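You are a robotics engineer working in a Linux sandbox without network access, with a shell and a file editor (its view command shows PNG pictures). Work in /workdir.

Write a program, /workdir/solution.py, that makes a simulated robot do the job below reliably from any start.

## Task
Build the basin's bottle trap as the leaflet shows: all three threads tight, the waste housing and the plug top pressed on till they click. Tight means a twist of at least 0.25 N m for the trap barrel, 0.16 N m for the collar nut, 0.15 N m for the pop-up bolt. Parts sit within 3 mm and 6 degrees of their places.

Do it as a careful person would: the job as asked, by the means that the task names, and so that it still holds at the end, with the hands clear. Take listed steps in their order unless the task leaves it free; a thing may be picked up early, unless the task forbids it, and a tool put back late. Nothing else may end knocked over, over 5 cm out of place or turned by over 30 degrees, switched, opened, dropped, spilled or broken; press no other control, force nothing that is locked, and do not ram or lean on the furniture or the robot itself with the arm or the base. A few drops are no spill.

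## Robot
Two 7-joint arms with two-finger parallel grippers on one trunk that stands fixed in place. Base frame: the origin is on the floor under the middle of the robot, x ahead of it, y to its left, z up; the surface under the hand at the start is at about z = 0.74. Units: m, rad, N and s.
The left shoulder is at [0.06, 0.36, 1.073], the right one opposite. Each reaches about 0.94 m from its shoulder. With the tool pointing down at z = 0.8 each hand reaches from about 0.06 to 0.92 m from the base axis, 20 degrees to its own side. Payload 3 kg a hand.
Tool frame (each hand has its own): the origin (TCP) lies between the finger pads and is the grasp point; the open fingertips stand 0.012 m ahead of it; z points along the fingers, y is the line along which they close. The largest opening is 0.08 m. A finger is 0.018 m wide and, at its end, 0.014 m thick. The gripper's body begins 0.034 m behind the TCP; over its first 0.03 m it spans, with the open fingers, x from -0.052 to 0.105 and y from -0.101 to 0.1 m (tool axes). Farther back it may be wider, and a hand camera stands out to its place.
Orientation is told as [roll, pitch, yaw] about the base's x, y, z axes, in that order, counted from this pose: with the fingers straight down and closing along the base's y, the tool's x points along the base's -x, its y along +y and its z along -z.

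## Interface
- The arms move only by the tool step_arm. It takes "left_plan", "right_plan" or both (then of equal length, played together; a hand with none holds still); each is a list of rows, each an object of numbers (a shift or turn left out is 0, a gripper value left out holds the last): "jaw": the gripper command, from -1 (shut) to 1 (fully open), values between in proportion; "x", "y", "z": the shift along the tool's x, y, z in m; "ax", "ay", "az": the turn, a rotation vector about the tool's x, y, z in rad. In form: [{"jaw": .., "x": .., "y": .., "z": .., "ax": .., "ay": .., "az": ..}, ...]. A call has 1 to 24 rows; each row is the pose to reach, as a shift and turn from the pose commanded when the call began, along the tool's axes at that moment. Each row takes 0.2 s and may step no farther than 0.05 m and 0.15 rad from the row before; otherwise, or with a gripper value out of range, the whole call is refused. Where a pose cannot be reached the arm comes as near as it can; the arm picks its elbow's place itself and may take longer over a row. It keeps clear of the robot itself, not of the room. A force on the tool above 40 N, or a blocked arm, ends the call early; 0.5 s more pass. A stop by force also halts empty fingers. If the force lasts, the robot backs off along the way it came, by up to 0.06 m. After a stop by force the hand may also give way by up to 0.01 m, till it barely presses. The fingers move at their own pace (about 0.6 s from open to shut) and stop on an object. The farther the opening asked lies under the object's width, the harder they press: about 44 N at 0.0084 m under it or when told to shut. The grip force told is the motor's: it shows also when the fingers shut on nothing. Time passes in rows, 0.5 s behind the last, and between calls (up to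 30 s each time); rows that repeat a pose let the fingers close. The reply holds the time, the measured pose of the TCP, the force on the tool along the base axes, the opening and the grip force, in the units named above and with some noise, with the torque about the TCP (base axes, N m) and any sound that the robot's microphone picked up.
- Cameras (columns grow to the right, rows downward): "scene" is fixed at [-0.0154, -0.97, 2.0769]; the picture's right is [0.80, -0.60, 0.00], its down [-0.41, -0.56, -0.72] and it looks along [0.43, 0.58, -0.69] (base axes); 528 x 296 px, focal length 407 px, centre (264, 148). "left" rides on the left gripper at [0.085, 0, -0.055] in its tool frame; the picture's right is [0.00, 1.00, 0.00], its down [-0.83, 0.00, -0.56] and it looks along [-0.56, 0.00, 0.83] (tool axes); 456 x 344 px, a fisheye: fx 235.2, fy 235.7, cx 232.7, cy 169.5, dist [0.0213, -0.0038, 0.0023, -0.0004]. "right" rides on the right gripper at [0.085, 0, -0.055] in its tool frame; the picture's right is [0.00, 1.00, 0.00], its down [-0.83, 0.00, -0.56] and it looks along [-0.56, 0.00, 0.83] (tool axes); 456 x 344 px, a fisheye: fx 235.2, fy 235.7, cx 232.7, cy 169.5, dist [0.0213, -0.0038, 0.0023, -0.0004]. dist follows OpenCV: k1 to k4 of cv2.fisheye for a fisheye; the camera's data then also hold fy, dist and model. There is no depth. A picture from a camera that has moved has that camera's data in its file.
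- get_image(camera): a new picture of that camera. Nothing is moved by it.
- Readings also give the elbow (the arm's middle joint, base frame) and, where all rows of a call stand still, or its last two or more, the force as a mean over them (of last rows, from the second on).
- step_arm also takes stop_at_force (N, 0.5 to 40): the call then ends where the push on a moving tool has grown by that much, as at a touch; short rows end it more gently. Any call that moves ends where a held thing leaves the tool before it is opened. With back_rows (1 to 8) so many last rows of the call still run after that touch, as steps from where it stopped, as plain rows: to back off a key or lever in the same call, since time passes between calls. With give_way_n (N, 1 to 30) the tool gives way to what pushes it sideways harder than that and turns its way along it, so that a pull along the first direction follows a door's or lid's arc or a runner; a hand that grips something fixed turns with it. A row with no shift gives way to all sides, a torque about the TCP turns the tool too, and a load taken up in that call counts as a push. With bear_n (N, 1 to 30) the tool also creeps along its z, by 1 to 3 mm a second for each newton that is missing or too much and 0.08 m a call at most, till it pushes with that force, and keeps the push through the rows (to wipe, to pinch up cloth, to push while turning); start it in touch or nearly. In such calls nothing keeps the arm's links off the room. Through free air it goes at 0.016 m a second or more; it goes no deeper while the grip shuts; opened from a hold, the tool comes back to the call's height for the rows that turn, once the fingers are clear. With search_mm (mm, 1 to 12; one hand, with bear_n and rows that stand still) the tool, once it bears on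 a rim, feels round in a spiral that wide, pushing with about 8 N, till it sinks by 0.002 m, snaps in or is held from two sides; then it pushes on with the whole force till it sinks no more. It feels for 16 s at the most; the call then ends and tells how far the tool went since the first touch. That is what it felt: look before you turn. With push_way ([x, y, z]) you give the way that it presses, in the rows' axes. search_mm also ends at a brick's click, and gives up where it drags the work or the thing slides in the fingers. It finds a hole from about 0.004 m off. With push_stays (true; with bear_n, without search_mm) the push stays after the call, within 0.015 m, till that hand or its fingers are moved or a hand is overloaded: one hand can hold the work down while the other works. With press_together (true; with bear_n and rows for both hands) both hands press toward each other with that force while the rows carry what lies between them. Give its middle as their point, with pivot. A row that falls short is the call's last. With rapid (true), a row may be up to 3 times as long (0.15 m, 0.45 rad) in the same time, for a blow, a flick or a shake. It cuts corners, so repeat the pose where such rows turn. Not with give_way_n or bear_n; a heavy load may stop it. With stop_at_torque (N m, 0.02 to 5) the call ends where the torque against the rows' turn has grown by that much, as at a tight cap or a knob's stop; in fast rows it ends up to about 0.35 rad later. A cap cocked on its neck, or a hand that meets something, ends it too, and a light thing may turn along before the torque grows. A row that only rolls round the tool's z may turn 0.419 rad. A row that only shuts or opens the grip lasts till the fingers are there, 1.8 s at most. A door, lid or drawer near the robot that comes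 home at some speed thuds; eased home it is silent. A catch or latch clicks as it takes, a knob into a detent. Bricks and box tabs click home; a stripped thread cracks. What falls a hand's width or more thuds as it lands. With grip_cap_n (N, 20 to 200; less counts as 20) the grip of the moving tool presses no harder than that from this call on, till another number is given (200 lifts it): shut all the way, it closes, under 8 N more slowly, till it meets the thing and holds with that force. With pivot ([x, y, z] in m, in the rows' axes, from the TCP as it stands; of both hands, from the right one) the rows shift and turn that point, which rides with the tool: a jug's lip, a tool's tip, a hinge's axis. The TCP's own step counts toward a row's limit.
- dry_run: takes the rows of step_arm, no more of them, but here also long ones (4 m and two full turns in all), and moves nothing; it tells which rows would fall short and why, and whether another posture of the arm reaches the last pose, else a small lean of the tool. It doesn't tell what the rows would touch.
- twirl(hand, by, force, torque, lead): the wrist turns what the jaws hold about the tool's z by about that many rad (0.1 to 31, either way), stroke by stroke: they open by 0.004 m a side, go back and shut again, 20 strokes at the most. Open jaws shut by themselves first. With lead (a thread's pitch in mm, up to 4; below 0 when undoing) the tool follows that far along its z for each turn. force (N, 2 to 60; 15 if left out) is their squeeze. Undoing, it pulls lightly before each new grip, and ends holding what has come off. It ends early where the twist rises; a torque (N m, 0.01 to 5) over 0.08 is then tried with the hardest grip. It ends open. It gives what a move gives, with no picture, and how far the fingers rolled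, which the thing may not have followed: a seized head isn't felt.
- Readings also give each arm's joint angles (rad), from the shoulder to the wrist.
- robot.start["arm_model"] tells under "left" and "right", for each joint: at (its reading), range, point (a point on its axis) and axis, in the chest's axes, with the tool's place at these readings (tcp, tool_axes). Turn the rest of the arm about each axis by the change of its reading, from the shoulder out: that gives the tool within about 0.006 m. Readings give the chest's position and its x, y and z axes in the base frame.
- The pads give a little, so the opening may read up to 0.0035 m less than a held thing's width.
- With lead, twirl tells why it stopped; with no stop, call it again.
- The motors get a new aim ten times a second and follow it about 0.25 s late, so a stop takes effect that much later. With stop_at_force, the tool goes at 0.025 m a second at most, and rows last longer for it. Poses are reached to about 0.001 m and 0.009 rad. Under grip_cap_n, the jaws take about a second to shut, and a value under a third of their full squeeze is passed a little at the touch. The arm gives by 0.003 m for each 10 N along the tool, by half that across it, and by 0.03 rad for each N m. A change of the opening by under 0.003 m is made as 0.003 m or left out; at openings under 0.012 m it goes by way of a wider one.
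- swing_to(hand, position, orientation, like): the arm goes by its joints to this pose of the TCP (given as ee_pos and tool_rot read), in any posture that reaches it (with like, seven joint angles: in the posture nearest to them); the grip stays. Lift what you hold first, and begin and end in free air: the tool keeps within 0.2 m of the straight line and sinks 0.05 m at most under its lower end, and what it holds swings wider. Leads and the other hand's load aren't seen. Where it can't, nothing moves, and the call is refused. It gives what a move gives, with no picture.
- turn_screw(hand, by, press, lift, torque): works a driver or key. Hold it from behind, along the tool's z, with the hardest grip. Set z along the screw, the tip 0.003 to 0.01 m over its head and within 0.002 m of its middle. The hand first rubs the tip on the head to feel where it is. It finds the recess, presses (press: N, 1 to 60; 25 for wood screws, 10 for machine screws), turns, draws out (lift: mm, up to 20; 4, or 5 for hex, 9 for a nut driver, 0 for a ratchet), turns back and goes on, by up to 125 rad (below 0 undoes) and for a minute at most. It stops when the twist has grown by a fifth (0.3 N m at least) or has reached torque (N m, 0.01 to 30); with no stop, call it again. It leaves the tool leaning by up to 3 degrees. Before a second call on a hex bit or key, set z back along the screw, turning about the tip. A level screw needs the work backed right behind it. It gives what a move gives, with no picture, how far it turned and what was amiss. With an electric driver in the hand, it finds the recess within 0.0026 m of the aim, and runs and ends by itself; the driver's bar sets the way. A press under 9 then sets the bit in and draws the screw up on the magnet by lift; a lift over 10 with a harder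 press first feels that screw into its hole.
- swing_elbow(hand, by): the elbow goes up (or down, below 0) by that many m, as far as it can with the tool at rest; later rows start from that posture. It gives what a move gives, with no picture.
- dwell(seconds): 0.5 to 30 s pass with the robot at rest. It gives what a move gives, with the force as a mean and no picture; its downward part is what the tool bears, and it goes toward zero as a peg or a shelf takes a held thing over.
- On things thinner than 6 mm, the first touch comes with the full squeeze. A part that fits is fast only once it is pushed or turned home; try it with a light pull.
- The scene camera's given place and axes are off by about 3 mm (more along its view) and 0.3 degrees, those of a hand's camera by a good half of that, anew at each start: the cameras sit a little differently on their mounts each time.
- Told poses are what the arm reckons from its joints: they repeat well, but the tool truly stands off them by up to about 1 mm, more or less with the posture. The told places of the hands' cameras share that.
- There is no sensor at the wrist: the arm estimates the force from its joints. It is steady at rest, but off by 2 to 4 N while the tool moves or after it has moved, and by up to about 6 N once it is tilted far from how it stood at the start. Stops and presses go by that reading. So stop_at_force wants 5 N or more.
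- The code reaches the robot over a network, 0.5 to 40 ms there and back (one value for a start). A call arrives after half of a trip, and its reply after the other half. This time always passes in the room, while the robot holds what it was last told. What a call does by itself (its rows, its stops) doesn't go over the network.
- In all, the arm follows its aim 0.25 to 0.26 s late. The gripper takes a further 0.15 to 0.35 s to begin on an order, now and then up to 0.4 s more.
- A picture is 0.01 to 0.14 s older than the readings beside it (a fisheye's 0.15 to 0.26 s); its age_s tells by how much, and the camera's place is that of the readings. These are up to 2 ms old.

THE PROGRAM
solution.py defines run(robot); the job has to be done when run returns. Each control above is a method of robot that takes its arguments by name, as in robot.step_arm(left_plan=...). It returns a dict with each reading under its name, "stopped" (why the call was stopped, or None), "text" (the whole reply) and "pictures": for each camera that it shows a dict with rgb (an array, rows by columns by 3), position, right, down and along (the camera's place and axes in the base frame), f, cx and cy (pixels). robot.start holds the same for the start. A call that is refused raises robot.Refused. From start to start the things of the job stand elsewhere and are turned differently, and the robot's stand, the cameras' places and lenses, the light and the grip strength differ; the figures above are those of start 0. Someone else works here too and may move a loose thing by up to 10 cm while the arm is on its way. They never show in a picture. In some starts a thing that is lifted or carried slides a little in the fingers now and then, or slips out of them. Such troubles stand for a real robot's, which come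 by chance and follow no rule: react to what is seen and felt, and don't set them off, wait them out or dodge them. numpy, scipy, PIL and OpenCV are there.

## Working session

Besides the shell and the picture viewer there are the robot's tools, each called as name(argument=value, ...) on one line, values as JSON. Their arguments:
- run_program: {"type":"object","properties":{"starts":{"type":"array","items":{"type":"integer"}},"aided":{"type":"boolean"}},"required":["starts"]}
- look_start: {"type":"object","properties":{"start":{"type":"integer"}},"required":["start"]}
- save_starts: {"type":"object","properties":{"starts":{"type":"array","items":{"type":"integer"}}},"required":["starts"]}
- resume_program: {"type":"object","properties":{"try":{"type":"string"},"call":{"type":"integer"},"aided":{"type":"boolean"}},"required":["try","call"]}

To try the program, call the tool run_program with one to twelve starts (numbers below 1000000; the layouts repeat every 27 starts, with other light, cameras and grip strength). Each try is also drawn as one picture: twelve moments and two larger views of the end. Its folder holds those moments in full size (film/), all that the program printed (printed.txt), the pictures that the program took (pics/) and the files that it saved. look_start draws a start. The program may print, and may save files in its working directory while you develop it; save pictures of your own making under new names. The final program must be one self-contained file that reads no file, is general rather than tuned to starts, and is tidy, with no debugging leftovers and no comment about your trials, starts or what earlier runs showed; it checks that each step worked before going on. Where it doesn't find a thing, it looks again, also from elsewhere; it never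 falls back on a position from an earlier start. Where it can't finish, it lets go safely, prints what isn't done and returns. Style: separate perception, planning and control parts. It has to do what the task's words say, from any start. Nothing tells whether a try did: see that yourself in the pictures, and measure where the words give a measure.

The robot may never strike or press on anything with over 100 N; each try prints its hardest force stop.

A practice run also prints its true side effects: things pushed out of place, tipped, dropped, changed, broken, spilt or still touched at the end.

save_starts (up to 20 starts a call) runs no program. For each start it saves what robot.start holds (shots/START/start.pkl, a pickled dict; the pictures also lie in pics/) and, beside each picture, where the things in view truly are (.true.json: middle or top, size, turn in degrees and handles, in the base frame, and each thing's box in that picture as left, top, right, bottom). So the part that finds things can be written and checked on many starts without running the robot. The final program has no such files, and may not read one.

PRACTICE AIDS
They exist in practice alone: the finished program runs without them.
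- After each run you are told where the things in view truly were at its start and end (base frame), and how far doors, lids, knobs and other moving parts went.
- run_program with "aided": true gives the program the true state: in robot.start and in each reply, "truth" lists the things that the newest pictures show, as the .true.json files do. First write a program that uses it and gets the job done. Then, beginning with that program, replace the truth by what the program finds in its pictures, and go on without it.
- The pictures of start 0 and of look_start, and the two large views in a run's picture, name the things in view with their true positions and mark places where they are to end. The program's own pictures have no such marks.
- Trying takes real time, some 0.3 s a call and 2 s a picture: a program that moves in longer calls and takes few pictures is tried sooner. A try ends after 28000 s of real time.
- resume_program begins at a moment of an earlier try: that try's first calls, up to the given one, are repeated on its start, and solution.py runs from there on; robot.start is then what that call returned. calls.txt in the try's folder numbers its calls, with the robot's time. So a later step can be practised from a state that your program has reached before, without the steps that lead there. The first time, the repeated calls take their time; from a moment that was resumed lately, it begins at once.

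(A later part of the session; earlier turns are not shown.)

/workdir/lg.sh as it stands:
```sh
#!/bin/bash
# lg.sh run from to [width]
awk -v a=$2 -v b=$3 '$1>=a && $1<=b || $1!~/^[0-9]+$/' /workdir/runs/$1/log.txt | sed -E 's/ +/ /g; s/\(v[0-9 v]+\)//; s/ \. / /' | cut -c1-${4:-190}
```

run_program(starts=[345,347,350,335,349,325,327,328,329,330,334,343], aided=true)

```text
start 345: the program ran to its end; ended at 1815 s after 799 calls; force stops 0; side effects: none; picture: runs/058_start345/film.png
truly, at the start (base frame, m): hair sieve middle [0.668, 0.247, 0.777], turned -87.0 degrees; base seal middle [0.672, 0.155, 0.759], turned -90.0 degrees; dip tube middle [0.851, 0.358, 0.797], turned -128.0 degrees; tube washer middle [0.711, 0.09, 0.751], turned -117.0 degrees; waste gasket middle [0.672, -0.205, 0.76], turned -90.0 degrees; strainer flange middle [0.827, -0.159, 0.757], turned 91.0 degrees; trap barrel middle [0.603, 0.043, 0.767], turned -7.0 degrees; collar nut middle [0.732, -0.083, 0.758], turned -95.0 degrees; waste housing middle [0.806, -0.063, 0.769], turned -98.0 degrees; pop-up bolt middle [0.744, -0.157, 0.759], turned -43.0 degrees; plug top middle [0.752, -0.32, 0.758], turned 14.0 degrees; trap base middle [0.74, 0.02, 0.776], turned -90.0 degrees; grey draining board middle [0.74, 0.02, 0.755], turned -90.0 degrees
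truly, at the end (base frame, m): hair sieve middle [0.74, 0.02, 0.781], turned -87.0 degrees; base seal middle [0.74, 0.02, 0.792], turned -87.0 degrees; dip tube middle [0.851, 0.358, 0.797], turned -128.0 degrees; tube washer middle [0.651, -0.101, 0.751], turned -114.0 degrees; waste gasket middle [0.672, -0.205, 0.76], turned -90.0 degrees; strainer flange middle [0.827, -0.159, 0.757], turned 91.0 degrees; trap barrel middle [0.603, 0.043, 0.767], turned -7.0 degrees; collar nut middle [0.732, -0.083, 0.758], turned -95.0 degrees; waste housing middle [0.806, -0.063, 0.769], turned -98.0 degrees; pop-up bolt middle [0.746, -0.162, 0.759], turned -72.0 degrees; plug top middle [0.752, -0.32, 0.758], turned 14.0 degrees
[194] While fitting the barrel: the barrel is not to be seen
[256] While fitting the barrel: the barrel is not where it was
[299] While fitting the barrel: the barrel rests otherwise than was thought
[358] While fitting the barrel: the barrel is not where it was
[411] While fitting the barrel: the barrel is not to be seen
[465] While fitting the barrel: the barrel is not to be seen
[521] While fitting the barrel: the barrel is not to be seen
[575] While fitting the barrel: the barrel is not to be seen
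[631] While fitting the barrel: the barrel is not to be seen
[685] While fitting the barrel: the barrel is not to be seen
[741] While fitting the barrel: the barrel is not to be seen
[795] While fitting the barrel: the barrel is not to be seen
[795] Stopping: gave up fitting the barrel
[799] Not done: barrel, tube, washer, nut, housing, gasket, flange, bolt, plug

start 347: the program ran to its end; ended at 1458 s after 944 calls; force stops 0; side effects: none; picture: runs/058_start347/film.png
truly, at the start (base frame, m): hair sieve middle [0.835, 0.355, 0.777], turned -110.0 degrees; base seal middle [0.672, 0.155, 0.759], turned -90.0 degrees; dip tube middle [0.701, 0.236, 0.797], turned 90.0 degrees; tube washer middle [0.874, 0.25, 0.749], turned -60.0 degrees; waste gasket middle [0.672, -0.205, 0.76], turned -90.0 degrees; strainer flange middle [0.826, 0.038, 0.757], turned 95.0 degrees; trap barrel middle [0.663, 0.362, 0.772], turned 21.0 degrees; collar nut middle [0.716, -0.288, 0.758], turned -105.0 degrees; waste housing middle [0.658, 0.072, 0.769], turned -130.0 degrees; pop-up bolt middle [0.737, -0.194, 0.759], turned 133.0 degrees; plug top middle [0.835, -0.314, 0.758], turned 79.0 degrees; trap base middle [0.74, 0.02, 0.776], turned -90.0 degrees; grey draining board middle [0.74, 0.02, 0.755], turned -90.0 degrees
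truly, at the end (base frame, m): base seal middle [0.741, 0.019, 0.792], turned 48.0 degrees; dip tube middle [0.74, 0.02, 0.859], turned -1.0 degrees; waste gasket middle [0.74, 0.02, 0.933], turned -117.0 degrees; strainer flange middle [0.74, 0.02, 0.931], turned 68.0 degrees; trap barrel middle [0.736, 0.003, 0.831], turned -106.0 degrees; collar nut middle [0.741, 0.019, 0.867], turned -160.0 degrees; waste housing middle [0.74, 0.02, 0.913], turned -172.0 degrees; pop-up bolt middle [0.74, 0.02, 0.941], turned -153.0 degrees; plug top middle [0.74, 0.02, 0.971], turned 77.0 degrees
[295] The barrel is tight with a twist of 0.35 N m
[546] The nut is tight with a twist of 0.28 N m
[559] While fitting the housing: the housing is not where it was
[864] The bolt is tight with a twist of 0.22 N m
[944] The trap is built

start 350: the program ran to its end; ended at 1185 s after 918 calls; force stops 0; side effects: none; picture: runs/058_start350/film.png
truly, at the start (base frame, m): hair sieve middle [0.78, 0.048, 0.777], turned -81.0 degrees; base seal middle [0.672, 0.105, 0.759], turned -90.0 degrees; dip tube middle [0.818, 0.318, 0.797], turned -157.0 degrees; tube washer middle [0.659, 0.066, 0.751], turned 117.0 degrees; waste gasket middle [0.672, -0.255, 0.76], turned -90.0 degrees; strainer flange middle [0.788, -0.226, 0.757], turned 156.0 degrees; trap barrel middle [0.748, 0.215, 0.772], turned 109.0 degrees; collar nut middle [0.631, -0.153, 0.758], turned 22.0 degrees; waste housing middle [0.824, -0.078, 0.769], turned 170.0 degrees; pop-up bolt middle [0.741, -0.107, 0.759], turned 168.0 degrees; plug top middle [0.815, -0.399, 0.758], turned 123.0 degrees; trap base middle [0.74, -0.03, 0.776], turned -90.0 degrees; grey draining board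 middle [0.74, -0.03, 0.755], turned -90.0 degrees
truly, at the end (base frame, m): hair sieve middle [0.739, -0.031, 0.777], turned -85.0 degrees; base seal middle [0.739, -0.031, 0.77], turned -94.0 degrees; dip tube middle [0.818, 0.318, 0.797], turned -157.0 degrees; tube washer middle [0.659, 0.067, 0.751], turned 117.0 degrees; waste gasket middle [0.672, -0.255, 0.76], turned -90.0 degrees; strainer flange middle [0.788, -0.226, 0.757], turned 156.0 degrees; trap barrel middle [0.747, 0.216, 0.773], turned 109.0 degrees; collar nut middle [0.631, -0.153, 0.758], turned 22.0 degrees; waste housing middle [0.709, -0.182, 0.769], turned 170.0 degrees; pop-up bolt middle [0.74, -0.348, 0.759], turned 59.0 degrees; plug top middle [0.814, -0.399, 0.758], turned 123.0 degrees
[87] While moving the bolt aside: stopped in row 4 (right hand): the held thing left the tool; the commanded pose is now the measured one
[118] While moving the bolt aside: stopped in row 4 (right hand): the held thing left the tool; the commanded pose is now the measured one
[155] While moving the bolt aside: stopped in row 18 (right hand): the held thing left the tool; the commanded pose is now the measured one
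[233] While fitting the sieve: the sieve does not sit right on the trap
[294] While fitting the seal: the seal does not sit right on the trap
[356] While fitting the seal: the seal is not to be seen
[412] While fitting the seal: the seal is not to be seen
[468] While fitting the seal: the seal is not to be seen
[524] While fitting the seal: the seal is not to be seen
[579] While fitting the seal: the seal is not to be seen
[636] While fitting the seal: the seal is not to be seen
[691] While fitting the seal: the seal is not to be seen
[747] While fitting the seal: the seal is not to be seen
[803] While fitting the seal: the seal is not to be seen
[859] While fitting the seal: the seal is not to be seen
[914] While fitting the seal: the seal is not to be seen
[914] Stopping: gave up fitting the seal
[918] Not done: seal, barrel, tube, washer, nut, housing, gasket, flange, bolt, plug

start 335: the program ran to its end; ended at 1495 s after 934 calls; force stops 0; side effects: none; picture: runs/058_start335/film.png
truly, at the start (base frame, m): hair sieve middle [0.747, 0.27, 0.777], turned 23.0 degrees; base seal middle [0.672, 0.105, 0.759], turned -90.0 degrees; dip tube middle [0.765, 0.402, 0.756], turned 179.0 degrees; tube washer middle [0.766, 0.171, 0.751], turned 87.0 degrees; waste gasket middle [0.672, -0.255, 0.76], turned -90.0 degrees; strainer flange middle [0.779, -0.261, 0.757], turned 61.0 degrees; trap barrel middle [0.877, 0.276, 0.77], turned 36.0 degrees; collar nut middle [0.641, -0.009, 0.758], turned 72.0 degrees; waste housing middle [0.751, -0.163, 0.769], turned -109.0 degrees; pop-up bolt middle [0.678, -0.149, 0.759], turned 106.0 degrees; plug top middle [0.815, -0.36, 0.758], turned -166.0 degrees; trap base middle [0.74, -0.03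, 0.776], turned -90.0 degrees; grey draining board middle [0.74, -0.03, 0.755], turned -90.0 degrees
truly, at the end (base frame, m): base seal middle [0.74, -0.029, 0.792], turned -81.0 degrees; dip tube middle [0.739, -0.029, 0.859], turned 117.0 degrees; waste gasket middle [0.738, -0.03, 0.933], turned -116.0 degrees; strainer flange middle [0.739, -0.029, 0.931], turned 32.0 degrees; trap barrel middle [0.738, -0.013, 0.831], turned 95.0 degrees; collar nut middle [0.74, -0.03, 0.867], turned 161.0 degrees; waste housing middle [0.739, -0.029, 0.913], turned -139.0 degrees; pop-up bolt middle [0.739, -0.029, 0.941], turned -89.0 degrees; plug top middle [0.739, -0.029, 0.971], turned -160.0 degrees
[118] While fitting the barrel: no hand has room there
[130] While fitting the barrel: no hand has room there
[142] While fitting the barrel: no hand has room there
[176] While fitting the barrel: the left arm fell short of its aim
[184] While fitting the barrel: the barrel did not stay where it was put
[311] The barrel is tight with a twist of 0.36 N m
[528] The nut is tight with a twist of 0.30 N m
[668] While fitting the bolt: the bolt is not where it was
[865] The bolt is tight with a twist of 0.20 N m
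[934] The trap is built

start 349: the program ran to its end; ended at 1291 s after 861 calls; force stops 0; side effects: none; picture: runs/058_start349/film.png
truly, at the start (base frame, m): hair sieve middle [0.746, -0.137, 0.777], turned 169.0 degrees; base seal middle [0.672, 0.105, 0.759], turned -90.0 degrees; dip tube middle [0.892, 0.387, 0.756], turned 133.0 degrees; tube washer middle [0.746, 0.319, 0.751], turned 34.0 degrees; waste gasket middle [0.672, -0.255, 0.76], turned -90.0 degrees; strainer flange middle [0.817, -0.08, 0.757], turned 3.0 degrees; trap barrel middle [0.768, 0.205, 0.772], turned 164.0 degrees; collar nut middle [0.665, -0.004, 0.758], turned 17.0 degrees; waste housing middle [0.666, -0.107, 0.769], turned -158.0 degrees; pop-up bolt middle [0.717, -0.39, 0.759], turned 77.0 degrees; plug top middle [0.792, -0.36, 0.758], turned 35.0 degrees; trap base middle [0.74, -0.03, 0.776], turned -90.0 degrees; grey draining board middle [0.74, -0.03, 0.755], turned -90.0 degrees
truly, at the end (base frame, m): base seal middle [0.74, -0.029, 0.792], turned -80.0 degrees; dip tube middle [0.741, -0.029, 0.859], turned 138.0 degrees; waste gasket middle [0.74, -0.03, 0.933], turned -116.0 degrees; strainer flange middle [0.741, -0.029, 0.931], turned -41.0 degrees; trap barrel middle [0.736, -0.013, 0.831], turned 106.0 degrees; collar nut middle [0.74, -0.029, 0.867], turned 98.0 degrees; waste housing middle [0.741, -0.029, 0.913], turned 177.0 degrees; pop-up bolt middle [0.741, -0.029, 0.941], turned 148.0 degrees; plug top middle [0.741, -0.029, 0.971], turned 38.0 degrees
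[267] The barrel is tight with a twist of 0.51 N m
[518] The nut is tight with a twist of 0.38 N m
[798] The bolt is tight with a twist of 0.20 N m
[861] The trap is built

start 325: the program ran to its end; ended at 1523 s after 967 calls; force stops 0; side effects: none; picture: runs/058_start325/film.png
truly, at the start (base frame, m): hair sieve middle [0.774, 0.078, 0.777], turned 88.0 degrees; base seal middle [0.672, 0.105, 0.759], turned -90.0 degrees; dip tube middle [0.688, 0.297, 0.797], turned -105.0 degrees; tube washer middle [0.848, 0.179, 0.751], turned -153.0 degrees; waste gasket middle [0.672, -0.255, 0.76], turned -90.0 degrees; strainer flange middle [0.769, -0.223, 0.757], turned -112.0 degrees; trap barrel middle [0.752, 0.177, 0.772], turned -91.0 degrees; collar nut middle [0.812, -0.118, 0.758], turned 125.0 degrees; waste housing middle [0.618, 0.001, 0.769], turned -108.0 degrees; pop-up bolt middle [0.734, -0.12, 0.759], turned 15.0 degrees; plug top middle [0.804, -0.411, 0.755], turned 15.0 degrees; trap base middle [0.74, -0.03, 0.776], turned -90.0 degrees; grey draining board middle [0.74, -0.03, 0.755], turned -90.0 degrees
truly, at the end (base frame, m): base seal middle [0.741, -0.031, 0.792], turned 64.0 degrees; dip tube middle [0.741, -0.031, 0.859], turned -37.0 degrees; waste gasket middle [0.741, -0.03, 0.933], turned -116.0 degrees; strainer flange middle [0.741, -0.03, 0.931], turned -158.0 degrees; trap barrel middle [0.739, -0.047, 0.831], turned -98.0 degrees; collar nut middle [0.741, -0.03, 0.867], turned 2.0 degrees; waste housing middle [0.741, -0.031, 0.913], turned -138.0 degrees; pop-up bolt middle [0.741, -0.031, 0.941], turned 101.0 degrees; plug top middle [0.741, -0.031, 0.971], turned -169.0 degrees
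[273] The barrel is tight with a twist of 0.36 N m
[463] The nut is tight with a twist of 0.24 N m
[569] While fitting the flange: the flange is not where it was
[598] While fitting the flange: stopped in row 6 (right hand): the held thing left the tool; the commanded pose is now the measured one
[657] No view from there: the right hand has no free way
[657] No view from there: the left hand has no free way
[827] The bolt is tight with a twist of 0.20 N m
[855] While fitting the plug: stopped in row 6 (right hand): the held thing left the tool; the commanded pose is now the measured one
[967] The trap is built

start 327: the program ran to its end; ended at 1377 s after 932 calls; force stops 0; side effects: none; picture: runs/058_start327/film.png
truly, at the start (base frame, m): hair sieve middle [0.63, 0.068, 0.777], turned 12.0 degrees; base seal middle [0.672, 0.205, 0.759], turned -90.0 degrees; dip tube middle [0.837, 0.353, 0.797], turned -118.0 degrees; tube washer middle [0.712, 0.263, 0.751], turned -17.0 degrees; waste gasket middle [0.672, -0.155, 0.76], turned -90.0 degrees; strainer flange middle [0.754, -0.098, 0.757], turned 95.0 degrees; trap barrel middle [0.818, 0.174, 0.772], turned -21.0 degrees; collar nut middle [0.814, -0.185, 0.758], turned -60.0 degrees; waste housing middle [0.819, 0.081, 0.769], turned -92.0 degrees; pop-up bolt middle [0.623, -0.294, 0.759], turned 65.0 degrees; plug top middle [0.79, -0.272, 0.758], turned 103.0 degrees; trap base middle [0.74, 0.07, 0.776], turned -90.0 degrees; grey draining board middle [0.74, 0.07, 0.755], turned -90.0 degrees
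truly, at the end (base frame, m): base seal middle [0.74, 0.069, 0.792], turned -168.0 degrees; dip tube middle [0.74, 0.07, 0.859], turned 153.0 degrees; waste gasket middle [0.74, 0.07, 0.933], turned -104.0 degrees; strainer flange middle [0.74, 0.07, 0.931], turned 156.0 degrees; trap barrel middle [0.736, 0.053, 0.831], turned -104.0 degrees; collar nut middle [0.74, 0.07, 0.867], turned -94.0 degrees; waste housing middle [0.74, 0.07, 0.913], turned -107.0 degrees; pop-up bolt middle [0.74, 0.07, 0.941], turned -58.0 degrees; plug top middle [0.74, 0.07, 0.971], turned 164.0 degrees
[158] While fitting the barrel: the left arm fell short of its aim
[320] The barrel is tight with a twist of 0.50 N m
[542] The nut is tight with a twist of 0.28 N m
[670] While fitting the bolt: the bolt is not where it was
[685] While fitting the bolt: the bolt is not where it was
[861] The bolt is tight with a twist of 0.25 N m
[932] The trap is built

start 328: the program ran to its end; ended at 1458 s after 1043 calls; force stops 0; side effects: none; picture: runs/058_start328/film.png
truly, at the start (base frame, m): hair sieve middle [0.729, 0.323, 0.777], turned -135.0 degrees; base seal middle [0.672, 0.105, 0.759], turned -90.0 degrees; dip tube middle [0.726, 0.04, 0.797], turned -122.0 degrees; tube washer middle [0.864, 0.28, 0.751], turned 57.0 degrees; waste gasket middle [0.672, -0.255, 0.76], turned -90.0 degrees; strainer flange middle [0.794, -0.293, 0.757], turned 2.0 degrees; trap barrel middle [0.758, 0.205, 0.772], turned 98.0 degrees; collar nut middle [0.725, -0.156, 0.758], turned 46.0 degrees; waste housing middle [0.802, 0.053, 0.769], turned 167.0 degrees; pop-up bolt middle [0.889, -0.323, 0.751], turned -120.0 degrees; plug top middle [0.749, -0.388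, 0.758], turned -79.0 degrees; trap base middle [0.74, -0.03, 0.776], turned -90.0 degrees; grey draining board middle [0.74, -0.03, 0.755], turned -90.0 degrees
truly, at the end (base frame, m): base seal middle [0.741, -0.03, 0.792], turned -67.0 degrees; dip tube middle [0.74, -0.029, 0.859], turned -140.0 degrees; waste gasket middle [0.739, -0.029, 0.933], turned -116.0 degrees; strainer flange middle [0.74, -0.029, 0.931], turned -24.0 degrees; trap barrel middle [0.734, -0.014, 0.831], turned 110.0 degrees; collar nut middle [0.74, -0.03, 0.867], turned 76.0 degrees; waste housing middle [0.74, -0.029, 0.913], turned 141.0 degrees; pop-up bolt middle [0.74, -0.029, 0.941], turned -63.0 degrees; plug top middle [0.74, -0.029, 0.971], turned -74.0 degrees
[300] The barrel is tight with a twist of 0.41 N m
[361] While fitting the washer: stopped in row 14 (left hand): the held thing left the tool; the commanded pose is now the measured one
[403] While fitting the washer: the left arm fell short of its aim
[667] The nut is tight with a twist of 0.27 N m
[978] The bolt is tight with a twist of 0.20 N m
[1043] The trap is built

start 329: the program ran to its end; ended at 1403 s after 889 calls; force stops 0; side effects: none; picture: runs/058_start329/film.png
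truly, at the start (base frame, m): hair sieve middle [0.83, -0.01, 0.777], turned -53.0 degrees; base seal middle [0.672, 0.105, 0.759], turned -90.0 degrees; dip tube middle [0.76, 0.171, 0.797], turned -177.0 degrees; tube washer middle [0.843, 0.23, 0.751], turned 159.0 degrees; waste gasket middle [0.672, -0.255, 0.76], turned -90.0 degrees; strainer flange middle [0.804, -0.334, 0.757], turned -164.0 degrees; trap barrel middle [0.634, 0.254, 0.772], turned 113.0 degrees; collar nut middle [0.672, -0.165, 0.758], turned -90.0 degrees; waste housing middle [0.792, -0.13, 0.769], turned 118.0 degrees; pop-up bolt middle [0.738, -0.258, 0.759], turned 30.0 degrees; plug top middle [0.633, -0.082, 0.758], turned 86.0 degrees; trap base middle [0.74, -0.03, 0.776], turned -90.0 degrees; grey draining board middle [0.74, -0.03, 0.755], turned -90.0 degrees
truly, at the end (base frame, m): base seal middle [0.741, -0.029, 0.792], turned -94.0 degrees; dip tube middle [0.741, -0.029, 0.859], turned -156.0 degrees; waste gasket middle [0.741, -0.029, 0.933], turned -114.0 degrees; strainer flange middle [0.741, -0.029, 0.931], turned 172.0 degrees; trap barrel middle [0.736, -0.012, 0.831], turned 104.0 degrees; collar nut middle [0.74, -0.029, 0.867], turned -6.0 degrees; waste housing middle [0.741, -0.029, 0.913], turned 95.0 degrees; pop-up bolt middle [0.741, -0.029, 0.941], turned 101.0 degrees; plug top middle [0.741, -0.029, 0.971], turned 86.0 degrees
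[243] While fitting the barrel: stopped in row 6 (left hand): the held thing left the tool; the commanded pose is now the measured one
[290] The barrel is tight with a twist of 0.40 N m
[350] While fitting the washer: stopped in row 11 (left hand): the held thing left the tool; the commanded pose is now the measured one
[538] The nut is tight with a twist of 0.28 N m
[824] The bolt is tight with a twist of 0.23 N m
[889] The trap is built

start 330: the program ran to its end; ended at 1501 s after 952 calls; force stops 0; side effects: none; picture: runs/058_start330/film.png
truly, at the start (base frame, m): hair sieve middle [0.867, 0.201, 0.777], turned 169.0 degrees; base seal middle [0.672, 0.105, 0.759], turned -90.0 degrees; dip tube middle [0.719, 0.224, 0.797], turned -17.0 degrees; tube washer middle [0.613, -0.002, 0.751], turned 123.0 degrees; waste gasket middle [0.672, -0.255, 0.76], turned -90.0 degrees; strainer flange middle [0.802, -0.255, 0.757], turned -90.0 degrees; trap barrel middle [0.648, 0.322, 0.772], turned -2.0 degrees; collar nut middle [0.695, -0.163, 0.758], turned -132.0 degrees; waste housing middle [0.615, -0.082, 0.769], turned 79.0 degrees; pop-up bolt middle [0.817, -0.422, 0.751], turned -153.0 degrees; plug top middle [0.772, -0.409, 0.756], turned -102.0 degrees; trap base middle [0.74, -0.03, 0.776], turned -90.0 degrees; grey draining board middle [0.74, -0.03, 0.755], turned -90.0 degrees
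truly, at the end (base frame, m): base seal middle [0.741, -0.03, 0.792], turned -93.0 degrees; dip tube middle [0.741, -0.03, 0.859], turned -60.0 degrees; waste gasket middle [0.741, -0.03, 0.933], turned -116.0 degrees; strainer flange middle [0.741, -0.03, 0.931], turned -117.0 degrees; trap barrel middle [0.737, -0.014, 0.831], turned 106.0 degrees; collar nut middle [0.741, -0.03, 0.867], turned -136.0 degrees; waste housing middle [0.741, -0.03, 0.913], turned 54.0 degrees; pop-up bolt middle [0.741, -0.03, 0.941], turned -73.0 degrees; plug top middle [0.741, -0.03, 0.971], turned -103.0 degrees
[203] While fitting the barrel: something is in the part's way
[211] While fitting the barrel: the barrel did not stay where it was put
[358] The barrel is tight with a twist of 0.37 N m
[587] The nut is tight with a twist of 0.21 N m
[879] The bolt is tight with a twist of 0.22 N m
[952] The trap is built

start 334: the program ran to its end; ended at 1355 s after 884 calls; force stops 0; side effects: none; picture: runs/058_start334/film.png
truly, at the start (base frame, m): hair sieve middle [0.636, 0.022, 0.777], turned -179.0 degrees; base seal middle [0.672, 0.105, 0.759], turned -90.0 degrees; dip tube middle [0.806, 0.067, 0.797], turned -88.0 degrees; tube washer middle [0.837, 0.336, 0.751], turned -126.0 degrees; waste gasket middle [0.672, -0.255, 0.76], turned -90.0 degrees; strainer flange middle [0.823, -0.225, 0.757], turned -114.0 degrees; trap barrel middle [0.838, 0.203, 0.772], turned -169.0 degrees; collar nut middle [0.602, -0.144, 0.756], turned -90.0 degrees; waste housing middle [0.746, -0.139, 0.769], turned -73.0 degrees; pop-up bolt middle [0.721, -0.392, 0.759], turned 69.0 degrees; plug top middle [0.829, -0.412, 0.755], turned -179.0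 degrees; trap base middle [0.74, -0.03, 0.776], turned -90.0 degrees; grey draining board middle [0.74, -0.03, 0.755], turned -90.0 degrees
truly, at the end (base frame, m): base seal middle [0.741, -0.03, 0.792], turned -108.0 degrees; dip tube middle [0.741, -0.029, 0.859], turned -126.0 degrees; waste gasket middle [0.741, -0.029, 0.933], turned -99.0 degrees; strainer flange middle [0.741, -0.029, 0.931], turned -124.0 degrees; trap barrel middle [0.737, -0.013, 0.831], turned 104.0 degrees; collar nut middle [0.741, -0.029, 0.867], turned -139.0 degrees; waste housing middle [0.741, -0.029, 0.913], turned -85.0 degrees; pop-up bolt middle [0.741, -0.029, 0.941], turned -20.0 degrees; plug top middle [0.741, -0.029, 0.971], turned -160.0 degrees
[268] The barrel is tight with a twist of 0.37 N m
[365] While fitting the nut: the nut is not where it was
[527] The nut is tight with a twist of 0.27 N m
[809] The bolt is tight with a twist of 0.23 N m
[884] The trap is built

start 343: the program ran to its end; ended at 1540 s after 984 calls; force stops 0; side effects: none; picture: runs/058_start343/film.png
truly, at the start (base frame, m): hair sieve middle [0.675, -0.004, 0.777], turned -121.0 degrees; base seal middle [0.722, 0.205, 0.759], turned -90.0 degrees; dip tube middle [0.905, 0.265, 0.797], turned -159.0 degrees; tube washer middle [0.862, 0.42, 0.751], turned 21.0 degrees; waste gasket middle [0.722, -0.155, 0.76], turned -90.0 degrees; strainer flange middle [0.794, -0.136, 0.757], turned 2.0 degrees; trap barrel middle [0.717, 0.31, 0.772], turned -173.0 degrees; collar nut middle [0.752, -0.017, 0.758], turned 148.0 degrees; waste housing middle [0.67, 0.096, 0.769], turned 105.0 degrees; pop-up bolt middle [0.86, -0.155, 0.759], turned 58.0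 degrees; plug top middle [0.851, -0.294, 0.758], turned -123.0 degrees; trap base middle [0.79, 0.07, 0.776], turned -90.0 degrees
truly, at the end (base frame, m): base seal middle [0.79, 0.069, 0.792], turned -69.0 degrees; dip tube middle [0.791, 0.068, 0.859], turned -41.0 degrees; waste gasket middle [0.791, 0.068, 0.933], turned -114.0 degrees; strainer flange middle [0.791, 0.069, 0.931], turned -25.0 degrees; trap barrel middle [0.784, 0.053, 0.831], turned -115.0 degrees; collar nut middle [0.791, 0.069, 0.867], turned -68.0 degrees; waste housing middle [0.791, 0.068, 0.913], turned 78.0 degrees; pop-up bolt middle [0.791, 0.068, 0.941], turned -173.0 degrees; plug top middle [0.791, 0.068, 0.971], turned -111.0 degrees
[260] The barrel is tight with a twist of 0.45 N m
[316] While fitting the washer: stopped in row 13 (left hand): the held thing left the tool; the commanded pose is now the measured one
[505] The nut is tight with a twist of 0.25 N m
[661] While fitting the bolt: stopped in row 6 (right hand): the held thing left the tool; the commanded pose is now the measured one
[908] The bolt is tight with a twist of 0.23 N m
[984] The trap is built
```

View /workdir/runs/058_start350/film.png

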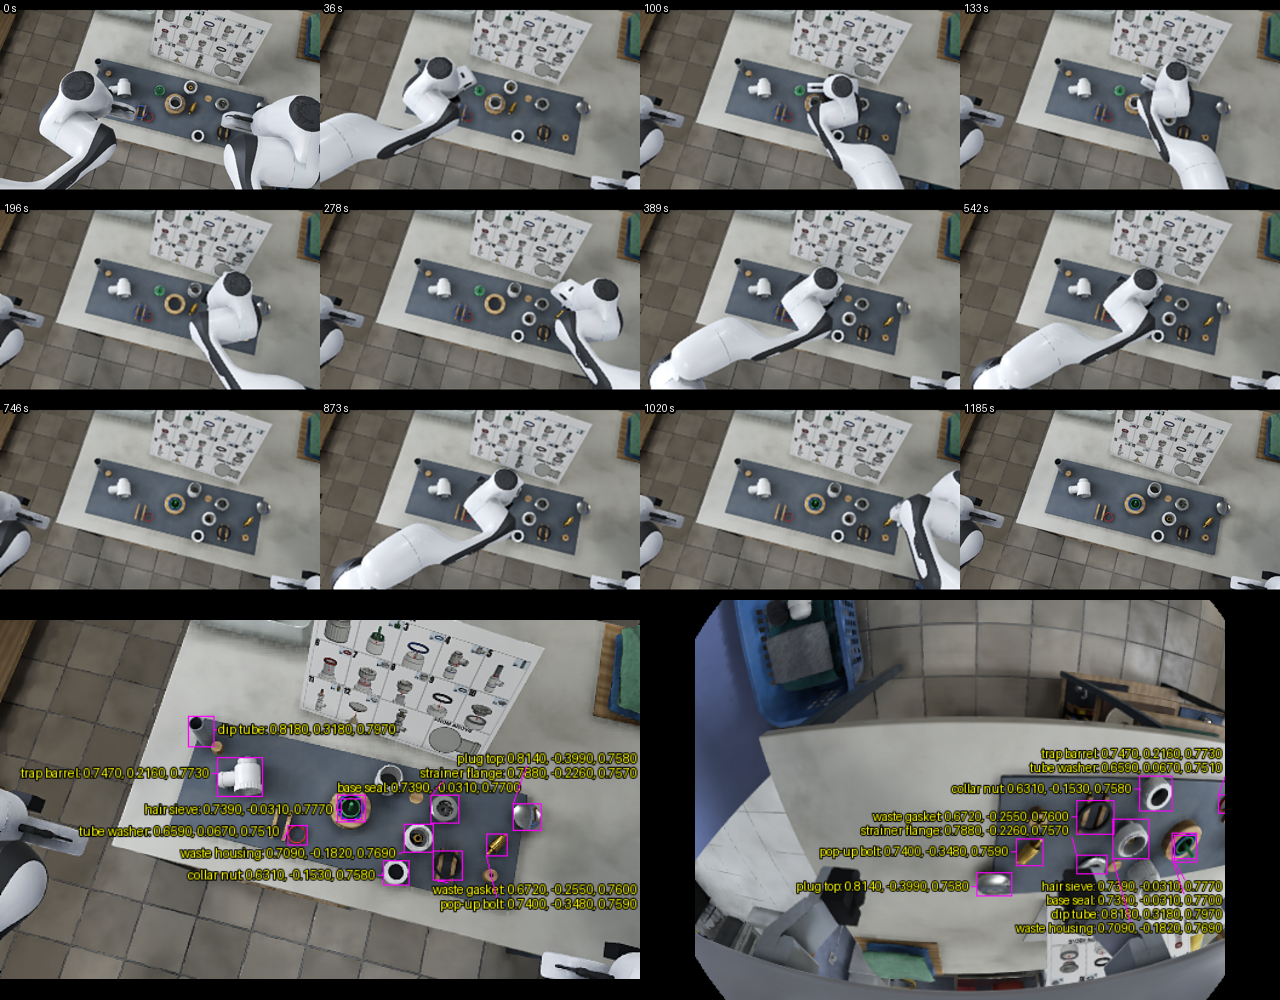

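```bash
cd /workdir; ./lg.sh 058_start350 0 240 210 | grep -v 'travel\|_leave\|look_at\|swing' | grep -v 'refit barrel' | head -90
```

```text
 0 0 survey
 22 19 search holder with base  [0.6, -0.25] [0.93, 0.25] (0) -> (0.5403 <739.0 -32.1 748.9 t0.9 x-0>) mid[0.7388, -0.0325, 0.7769] 
 22 19 search seal  [0.641, 0.0729] [0.701, 0.1329] -> (0.6919 <670.6 104.4 759.2 t0.5 x0>) mid[0.6706, 0.1043, 0.7616] TRUTH [0.672, 0.105, 0.759] t0 y-90.0 
 22 19 search gasket  [0.641, -0.2871] [0.701, -0.2271] -> (0.699 <669.7 -258.6 758.0 t0.2 x-0>) mid[0.6697, -0.2586, 0.761] TRUTH [0.672, -0.255, 0.76] t0 y-90.0 
 48 56 search sieve  [0.5118, -0.5019] [0.9668, 0.4381] -> (0.6947 <779.1 47.1 748.3 t0.6 x0>) mid[0.7789, 0.0473, 0.7773] TRUTH [0.78, 0.048, 0.777] t0 y-81.0 
 48 56 search washer  [0.5118, -0.5019] [0.9668, 0.4381] -> (0.7353 <658.0 65.6 748.1 t0.7 x-0>) mid[0.658, 0.0656, 0.7515] TRUTH [0.659, 0.066, 0.751] t0 y117.0 
 48 56 search bolt  [0.5118, -0.5019] [0.9668, 0.4381] -> (0.636 <711.2 -99.5 758.9 t89.9 x-16>) mid[0.7401, -0.1077, 0.7589] TRUTH [0.741, -0.107, 0.759] t90 y168.0 
 48 56 search barrel  [0.5118, -0.5019] [0.9668, 0.4381] -> (0.5933 <718.0 186.9 777.9 t93.0 x109>) mid[0.7464, 0.2148, 0.7731] TRUTH [0.748, 0.215, 0.772] t93 y109.0 cpu17
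 48 56 search housing  [0.5118, -0.5019] [0.9668, 0.4381] -> (0.7281 <822.6 -79.4 748.2 t0.2 x-0>) mid[0.8226, -0.0793, 0.7692] TRUTH [0.824, -0.078, 0.769] t0 y170.0 cpu3
 48 56 search nut  [0.5118, -0.5019] [0.9668, 0.4381] -> (0.826 <629.5 -153.9 747.7 t0.1 x-0>) mid[0.6295, -0.1539, 0.7582] TRUTH [0.631, -0.153, 0.758] t0 y22.0 cpu2
 48 56 search flange  [0.5118, -0.5019] [0.9668, 0.4381] -> (0.7412 <786.2 -227.3 747.9 t0.4 x-0>) mid[0.7863, -0.2273, 0.7574] TRUTH [0.788, -0.226, 0.757] t0 y156.0 cpu3
 48 56 search tube  [0.5118, -0.5019] [0.9668, 0.4381] -> (0.6431 <817.2 317.1 748.1 t0.1 x-0>) mid[0.8173, 0.3171, 0.7971] TRUTH [0.818, 0.318, 0.797] t0 y-157.0 cpu3
 48 56 search plug  [0.5118, -0.5019] [0.9668, 0.4381] -> (0.6758 <812.7 -400.0 749.6 t4.9 x0>) mid[0.813, -0.4008, 0.7601] TRUTH [0.815, -0.399, 0.758] t0 y123.0 
 48 56 ===== base real246 cpu36
 48 56 to_trap washer -> Carry(0.0 right G<-16.6 -4.5 15.8 t180.0 x-75>w0.0048) 
 48 56 to_trap housing -> Carry(5.7 right G<-0.0 -1.8 33.0 t142.0 x90>w0.056) 
 48 56 move_aside housing
 48 56 inspect housing
 48 56 to_free_spot -> Carry(0.6 right G<-0.8 -0.2 32.0 t164.0 x-165>w0.056) 
 52 92 refit housing <822.6 -79.3 748.2 t0.0 x-0>  -> (0.6561 <822.9 -78.7 748.0 t0.0 x-0>) mid[0.8229, -0.0787, 0.769] TRUTH [0.824, -0.078, 0.769] t0 y170.0 
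 55 94 refit housing <822.9 -78.7 748.0 t0.0 x-0>  -> (0.6359 <823.1 -78.5 748.0 t0.0 x-0>) mid[0.8231, -0.0785, 0.769] TRUTH [0.824, -0.078, 0.769] t0 y170.0 
 55 94 take right housing G<-0.8 -0.2 32.0 t164.0 x-165>w0.056
 59 100 feel right <822.3 -78.8 780.0 t164.0 x-165> -> 0.0008637 at<823.0 -78.5 780.5 t164.1 x-165> F[-1.2, -0.2, 1.6] 
 61 103 grip right 0.056 200 -> None w0.0555 f34.5 
 63 104 fit_held housing <8.0 -0.0 31.0 t164.0 x-164>  -> (0.4642 <7.9 0.1 31.0 t163.7 x-164>) d[-0.0001, 0.0001, -0.0] a0.005 mid[0.823, -0.0795, 0.7985] TRUTH [0.824, -0.079, 0.798] t0 y170.0 
 63 104 hold_as right <7.9 0.1 31.0 t163.7 x-164>
 63 104 set_down right [96]
 67 114 feel right <707.9 -182.2 774.0 t163.7 x-165> 0.003 -> 0.006156 at<707.4 -182.5 780.1 t163.7 x-165> F[-0.4, -1.6, 0.3] 
 67 114 let_go right 0.065
 70 117 refit housing <708.4 -182.1 748.0 t0.0 x0>  -> (0.5571 <708.2 -182.2 747.9 t0.0 x0>) mid[0.7082, -0.1822, 0.7689] TRUTH [0.709, -0.182, 0.769] t0 y170.0 
 70 117 to_trap bolt -> None 
 70 117 move_aside bolt
 70 117 inspect bolt
 77 126 refit bolt <711.2 -99.5 758.9 t89.9 x164>  -> (0.5868 <710.7 -104.8 758.5 t90.0 x-93>) mid[0.7397, -0.1126, 0.7585] TRUTH [0.739, -0.112, 0.759] t90 y-106.0 
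 80 132 thread_ripple <710.6 -104.6 761.9 t93.8 x-16> v20 -> nan 
 80 132 thread_ripple <768.2 -120.9 758.0 t86.2 x-16> v20 -> 0.1177 
 84 140 thread_ripple <710.6 -105.2 761.7 t92.1 x-15> v21 -> 5.463 
 84 140 thread_ripple <768.4 -121.1 759.5 t87.9 x-15> v21 -> 0.1538 
 84 140 to_free_spot -> Carry(5.4 right G<7.0 -0.0 60.0 t90.0 x180>w0.008) 
 87 144 STOPPED stopped in row 4 (right hand): the held thing left the tool; the commanded pose is now the measured one
 87 144 PRINT While moving the bolt aside: stopped in row 4 (right hand): the held thing left the tool; the commanded pose is now the measured one
 87 144 recover
 87 144 let_go right 0.0152 0.04
 89 147 relocate bolt <710.7 -104.8 758.5 t90.0 x-15>
 89 147 find bolt <710.7 -104.8 758.5 t90.0 x-15>
 96 154 search bolt  [0.6097, -0.2426] [0.8697, 0.0174] -> (0.6179 <710.0 -104.8 759.0 t91.7 x164>) mid[0.7389, -0.1129, 0.7581] TRUTH [0.739, -0.112, 0.759] t90 y-106.0 
 96 154 move_aside bolt
 96 154 inspect bolt
 102 161 refit bolt <710.0 -104.8 760.1 t91.7 x-16>  -> (0.5915 <710.4 -104.9 758.4 t90.0 x-97>) mid[0.7393, -0.1129, 0.7584] TRUTH [0.739, -0.112, 0.759] t90 y-106.0 
 105 167 thread_ripple <709.7 -104.2 762.7 t93.3 x-16> v26 -> nan 
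 105 167 thread_ripple <767.3 -120.9 759.2 t86.7 x-16> v26 -> 0.161 
 109 174 thread_ripple <710.7 -105.1 760.8 t90.7 x-16> v27 -> 4.52 
 109 174 thread_ripple <768.4 -121.4 760.0 t89.3 x-16> v27 -> 0.1349 
 109 174 to_free_spot -> Carry(5.4 right G<7.0 -0.0 60.0 t90.0 x-0>w0.008) cpu3
 113 184 refit bolt <710.4 -104.9 758.5 t90.0 x-15>  -> (0.6095 <709.7 -104.4 758.5 t90.0 x153>) mid[0.7385, -0.1127, 0.7585] TRUTH [0.739, -0.112, 0.759] t90 y-106.0 
 117 187 refit bolt <709.7 -104.4 758.5 t90.0 x153>  -> (0.5991 <709.6 -104.8 758.5 t90.0 x164>) mid[0.7385, -0.1128, 0.7585] TRUTH [0.738, -0.113, 0.759] t90 y-106.0 
 117 187 take right bolt G<7.0 -0.0 60.0 t90.0 x-0>w0.008
 118 189 STOPPED stopped in row 4 (right hand): the held thing left the tool; the commanded pose is now the measured one
 118 189 PRINT While moving the bolt aside: stopped in row 4 (right hand): the held thing left the tool; the commanded pose is now the measured one
 118 189 recover
 118 189 relocate bolt <709.6 -104.8 758.5 t90.0 x164>
 118 189 find bolt <709.6 -104.8 758.5 t90.0 x164>
 125 196 search bolt  [0.6085, -0.2428] [0.8685, 0.0172] -> (0.6203 <767.3 -121.0 759.9 t90.4 x-17>) mid[0.7386, -0.1122, 0.7597] TRUTH [0.738, -0.111, 0.759] t90 y-107.0 
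 125 196 move_aside bolt
 125 196 inspect bolt
 131 203 refit bolt <767.3 -121.0 759.9 t90.4 x163>  -> (0.5729 <767.8 -119.7 758.5 t90.0 x-105>) mid[0.739, -0.1114, 0.7585] TRUTH [0.738, -0.111, 0.759] t90 y-107.0 
 135 212 thread_ripple <767.0 -120.4 757.1 t84.9 x-17> v34 -> 0.05428 
 135 212 thread_ripple <709.8 -103.0 762.4 t95.1 x-17> v34 -> nan 
 139 219 thread_ripple <767.4 -121.0 760.0 t92.1 x163> v35 -> 0.1628 
 139 219 thread_ripple <710.1 -103.0 757.8 t87.9 x163> v35 -> 3.857 
 139 219 to_free_spot -> Carry(6.9 right G<10.0 2.1 62.4 t103.0 x12>w0.008) cpu3
 143 230 refit bolt <710.2 -103.1 758.5 t90.0 x-16>  -> (0.5849 <709.1 -102.8 758.5 t90.0 x162>) mid[0.7378, -0.1116, 0.7585] TRUTH [0.738, -0.111, 0.759] t90 y-107.0 
 146 232 refit bolt <709.1 -102.8 758.5 t90.0 x162>  -> (0.5924 <708.7 -103.0 758.5 t90.0 x-16>) mid[0.7375, -0.1115, 0.7585] TRUTH [0.738, -0.111, 0.759] t90 y-107.0 
 146 232 take right bolt G<10.0 2.1 62.4 t103.0 x12>w0.008
 149 237 feel right <767.9 -122.7 768.5 t162.4 x166> -> 0.0004741 at<768.4 -122.8 768.5 t162.0 x167> F[-0.1, -0.8, 1.8] 
 151 239 grip right 0.008 200 -> None w0.0068 f34.8 
 153 240 fit_held bolt <58.5 0.0 24.0 t103.0 x43>  -> (0.4846 <58.6 -0.0 24.0 t103.1 x43>) d[0.0002, -0.0, -0.0] a0.001 mid[0.7371, -0.1118, 0.7881] TRUTH [0.737, -0.112, 0.788] t90 y-107.0 
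 153 240 hold_as right <58.6 -0.0 24.0 t103.1 x43>
 153 240 set_down right [96]
 155 246 STOPPED stopped in row 18 (right hand): the held thing left the tool; the commanded pose is now the measured one
 155 246 PRINT While moving the bolt aside: stopped in row 18 (right hand): the held thing left the tool; the commanded pose is now the measured one
 155 246 recover
 155 246 let_go right 0.023 0.04
 157 249 relocate bolt <727.9 -301.0 788.2 t90.1 x-67>
 157 249 find bolt <727.9 -301.0 788.2 t90.1 x-67>
 164 256 search bolt  [0.6236, -0.4465] [0.8836, -0.1865] -> (0.6496 <733.2 -293.4 760.1 t90.2 x149>) mid[0.7589, -0.3089, 0.76] TRUTH [0.759, -0.307, 0.759] t90 y59.0 
 164 256 move_aside bolt
 164 256 inspect bolt
 170 263 refit bolt <733.2 -293.4 760.1 t90.2 x-31>  -> (0.5796 <733.7 -292.6 758.6 t90.0 x-101>) mid[0.7593, -0.3082, 0.7586] TRUTH [0.759, -0.307, 0.759] t90 y59.0 
 173 268 thread_ripple <733.6 -292.3 757.5 t88.3 x149> v43 -> 7.589 
```

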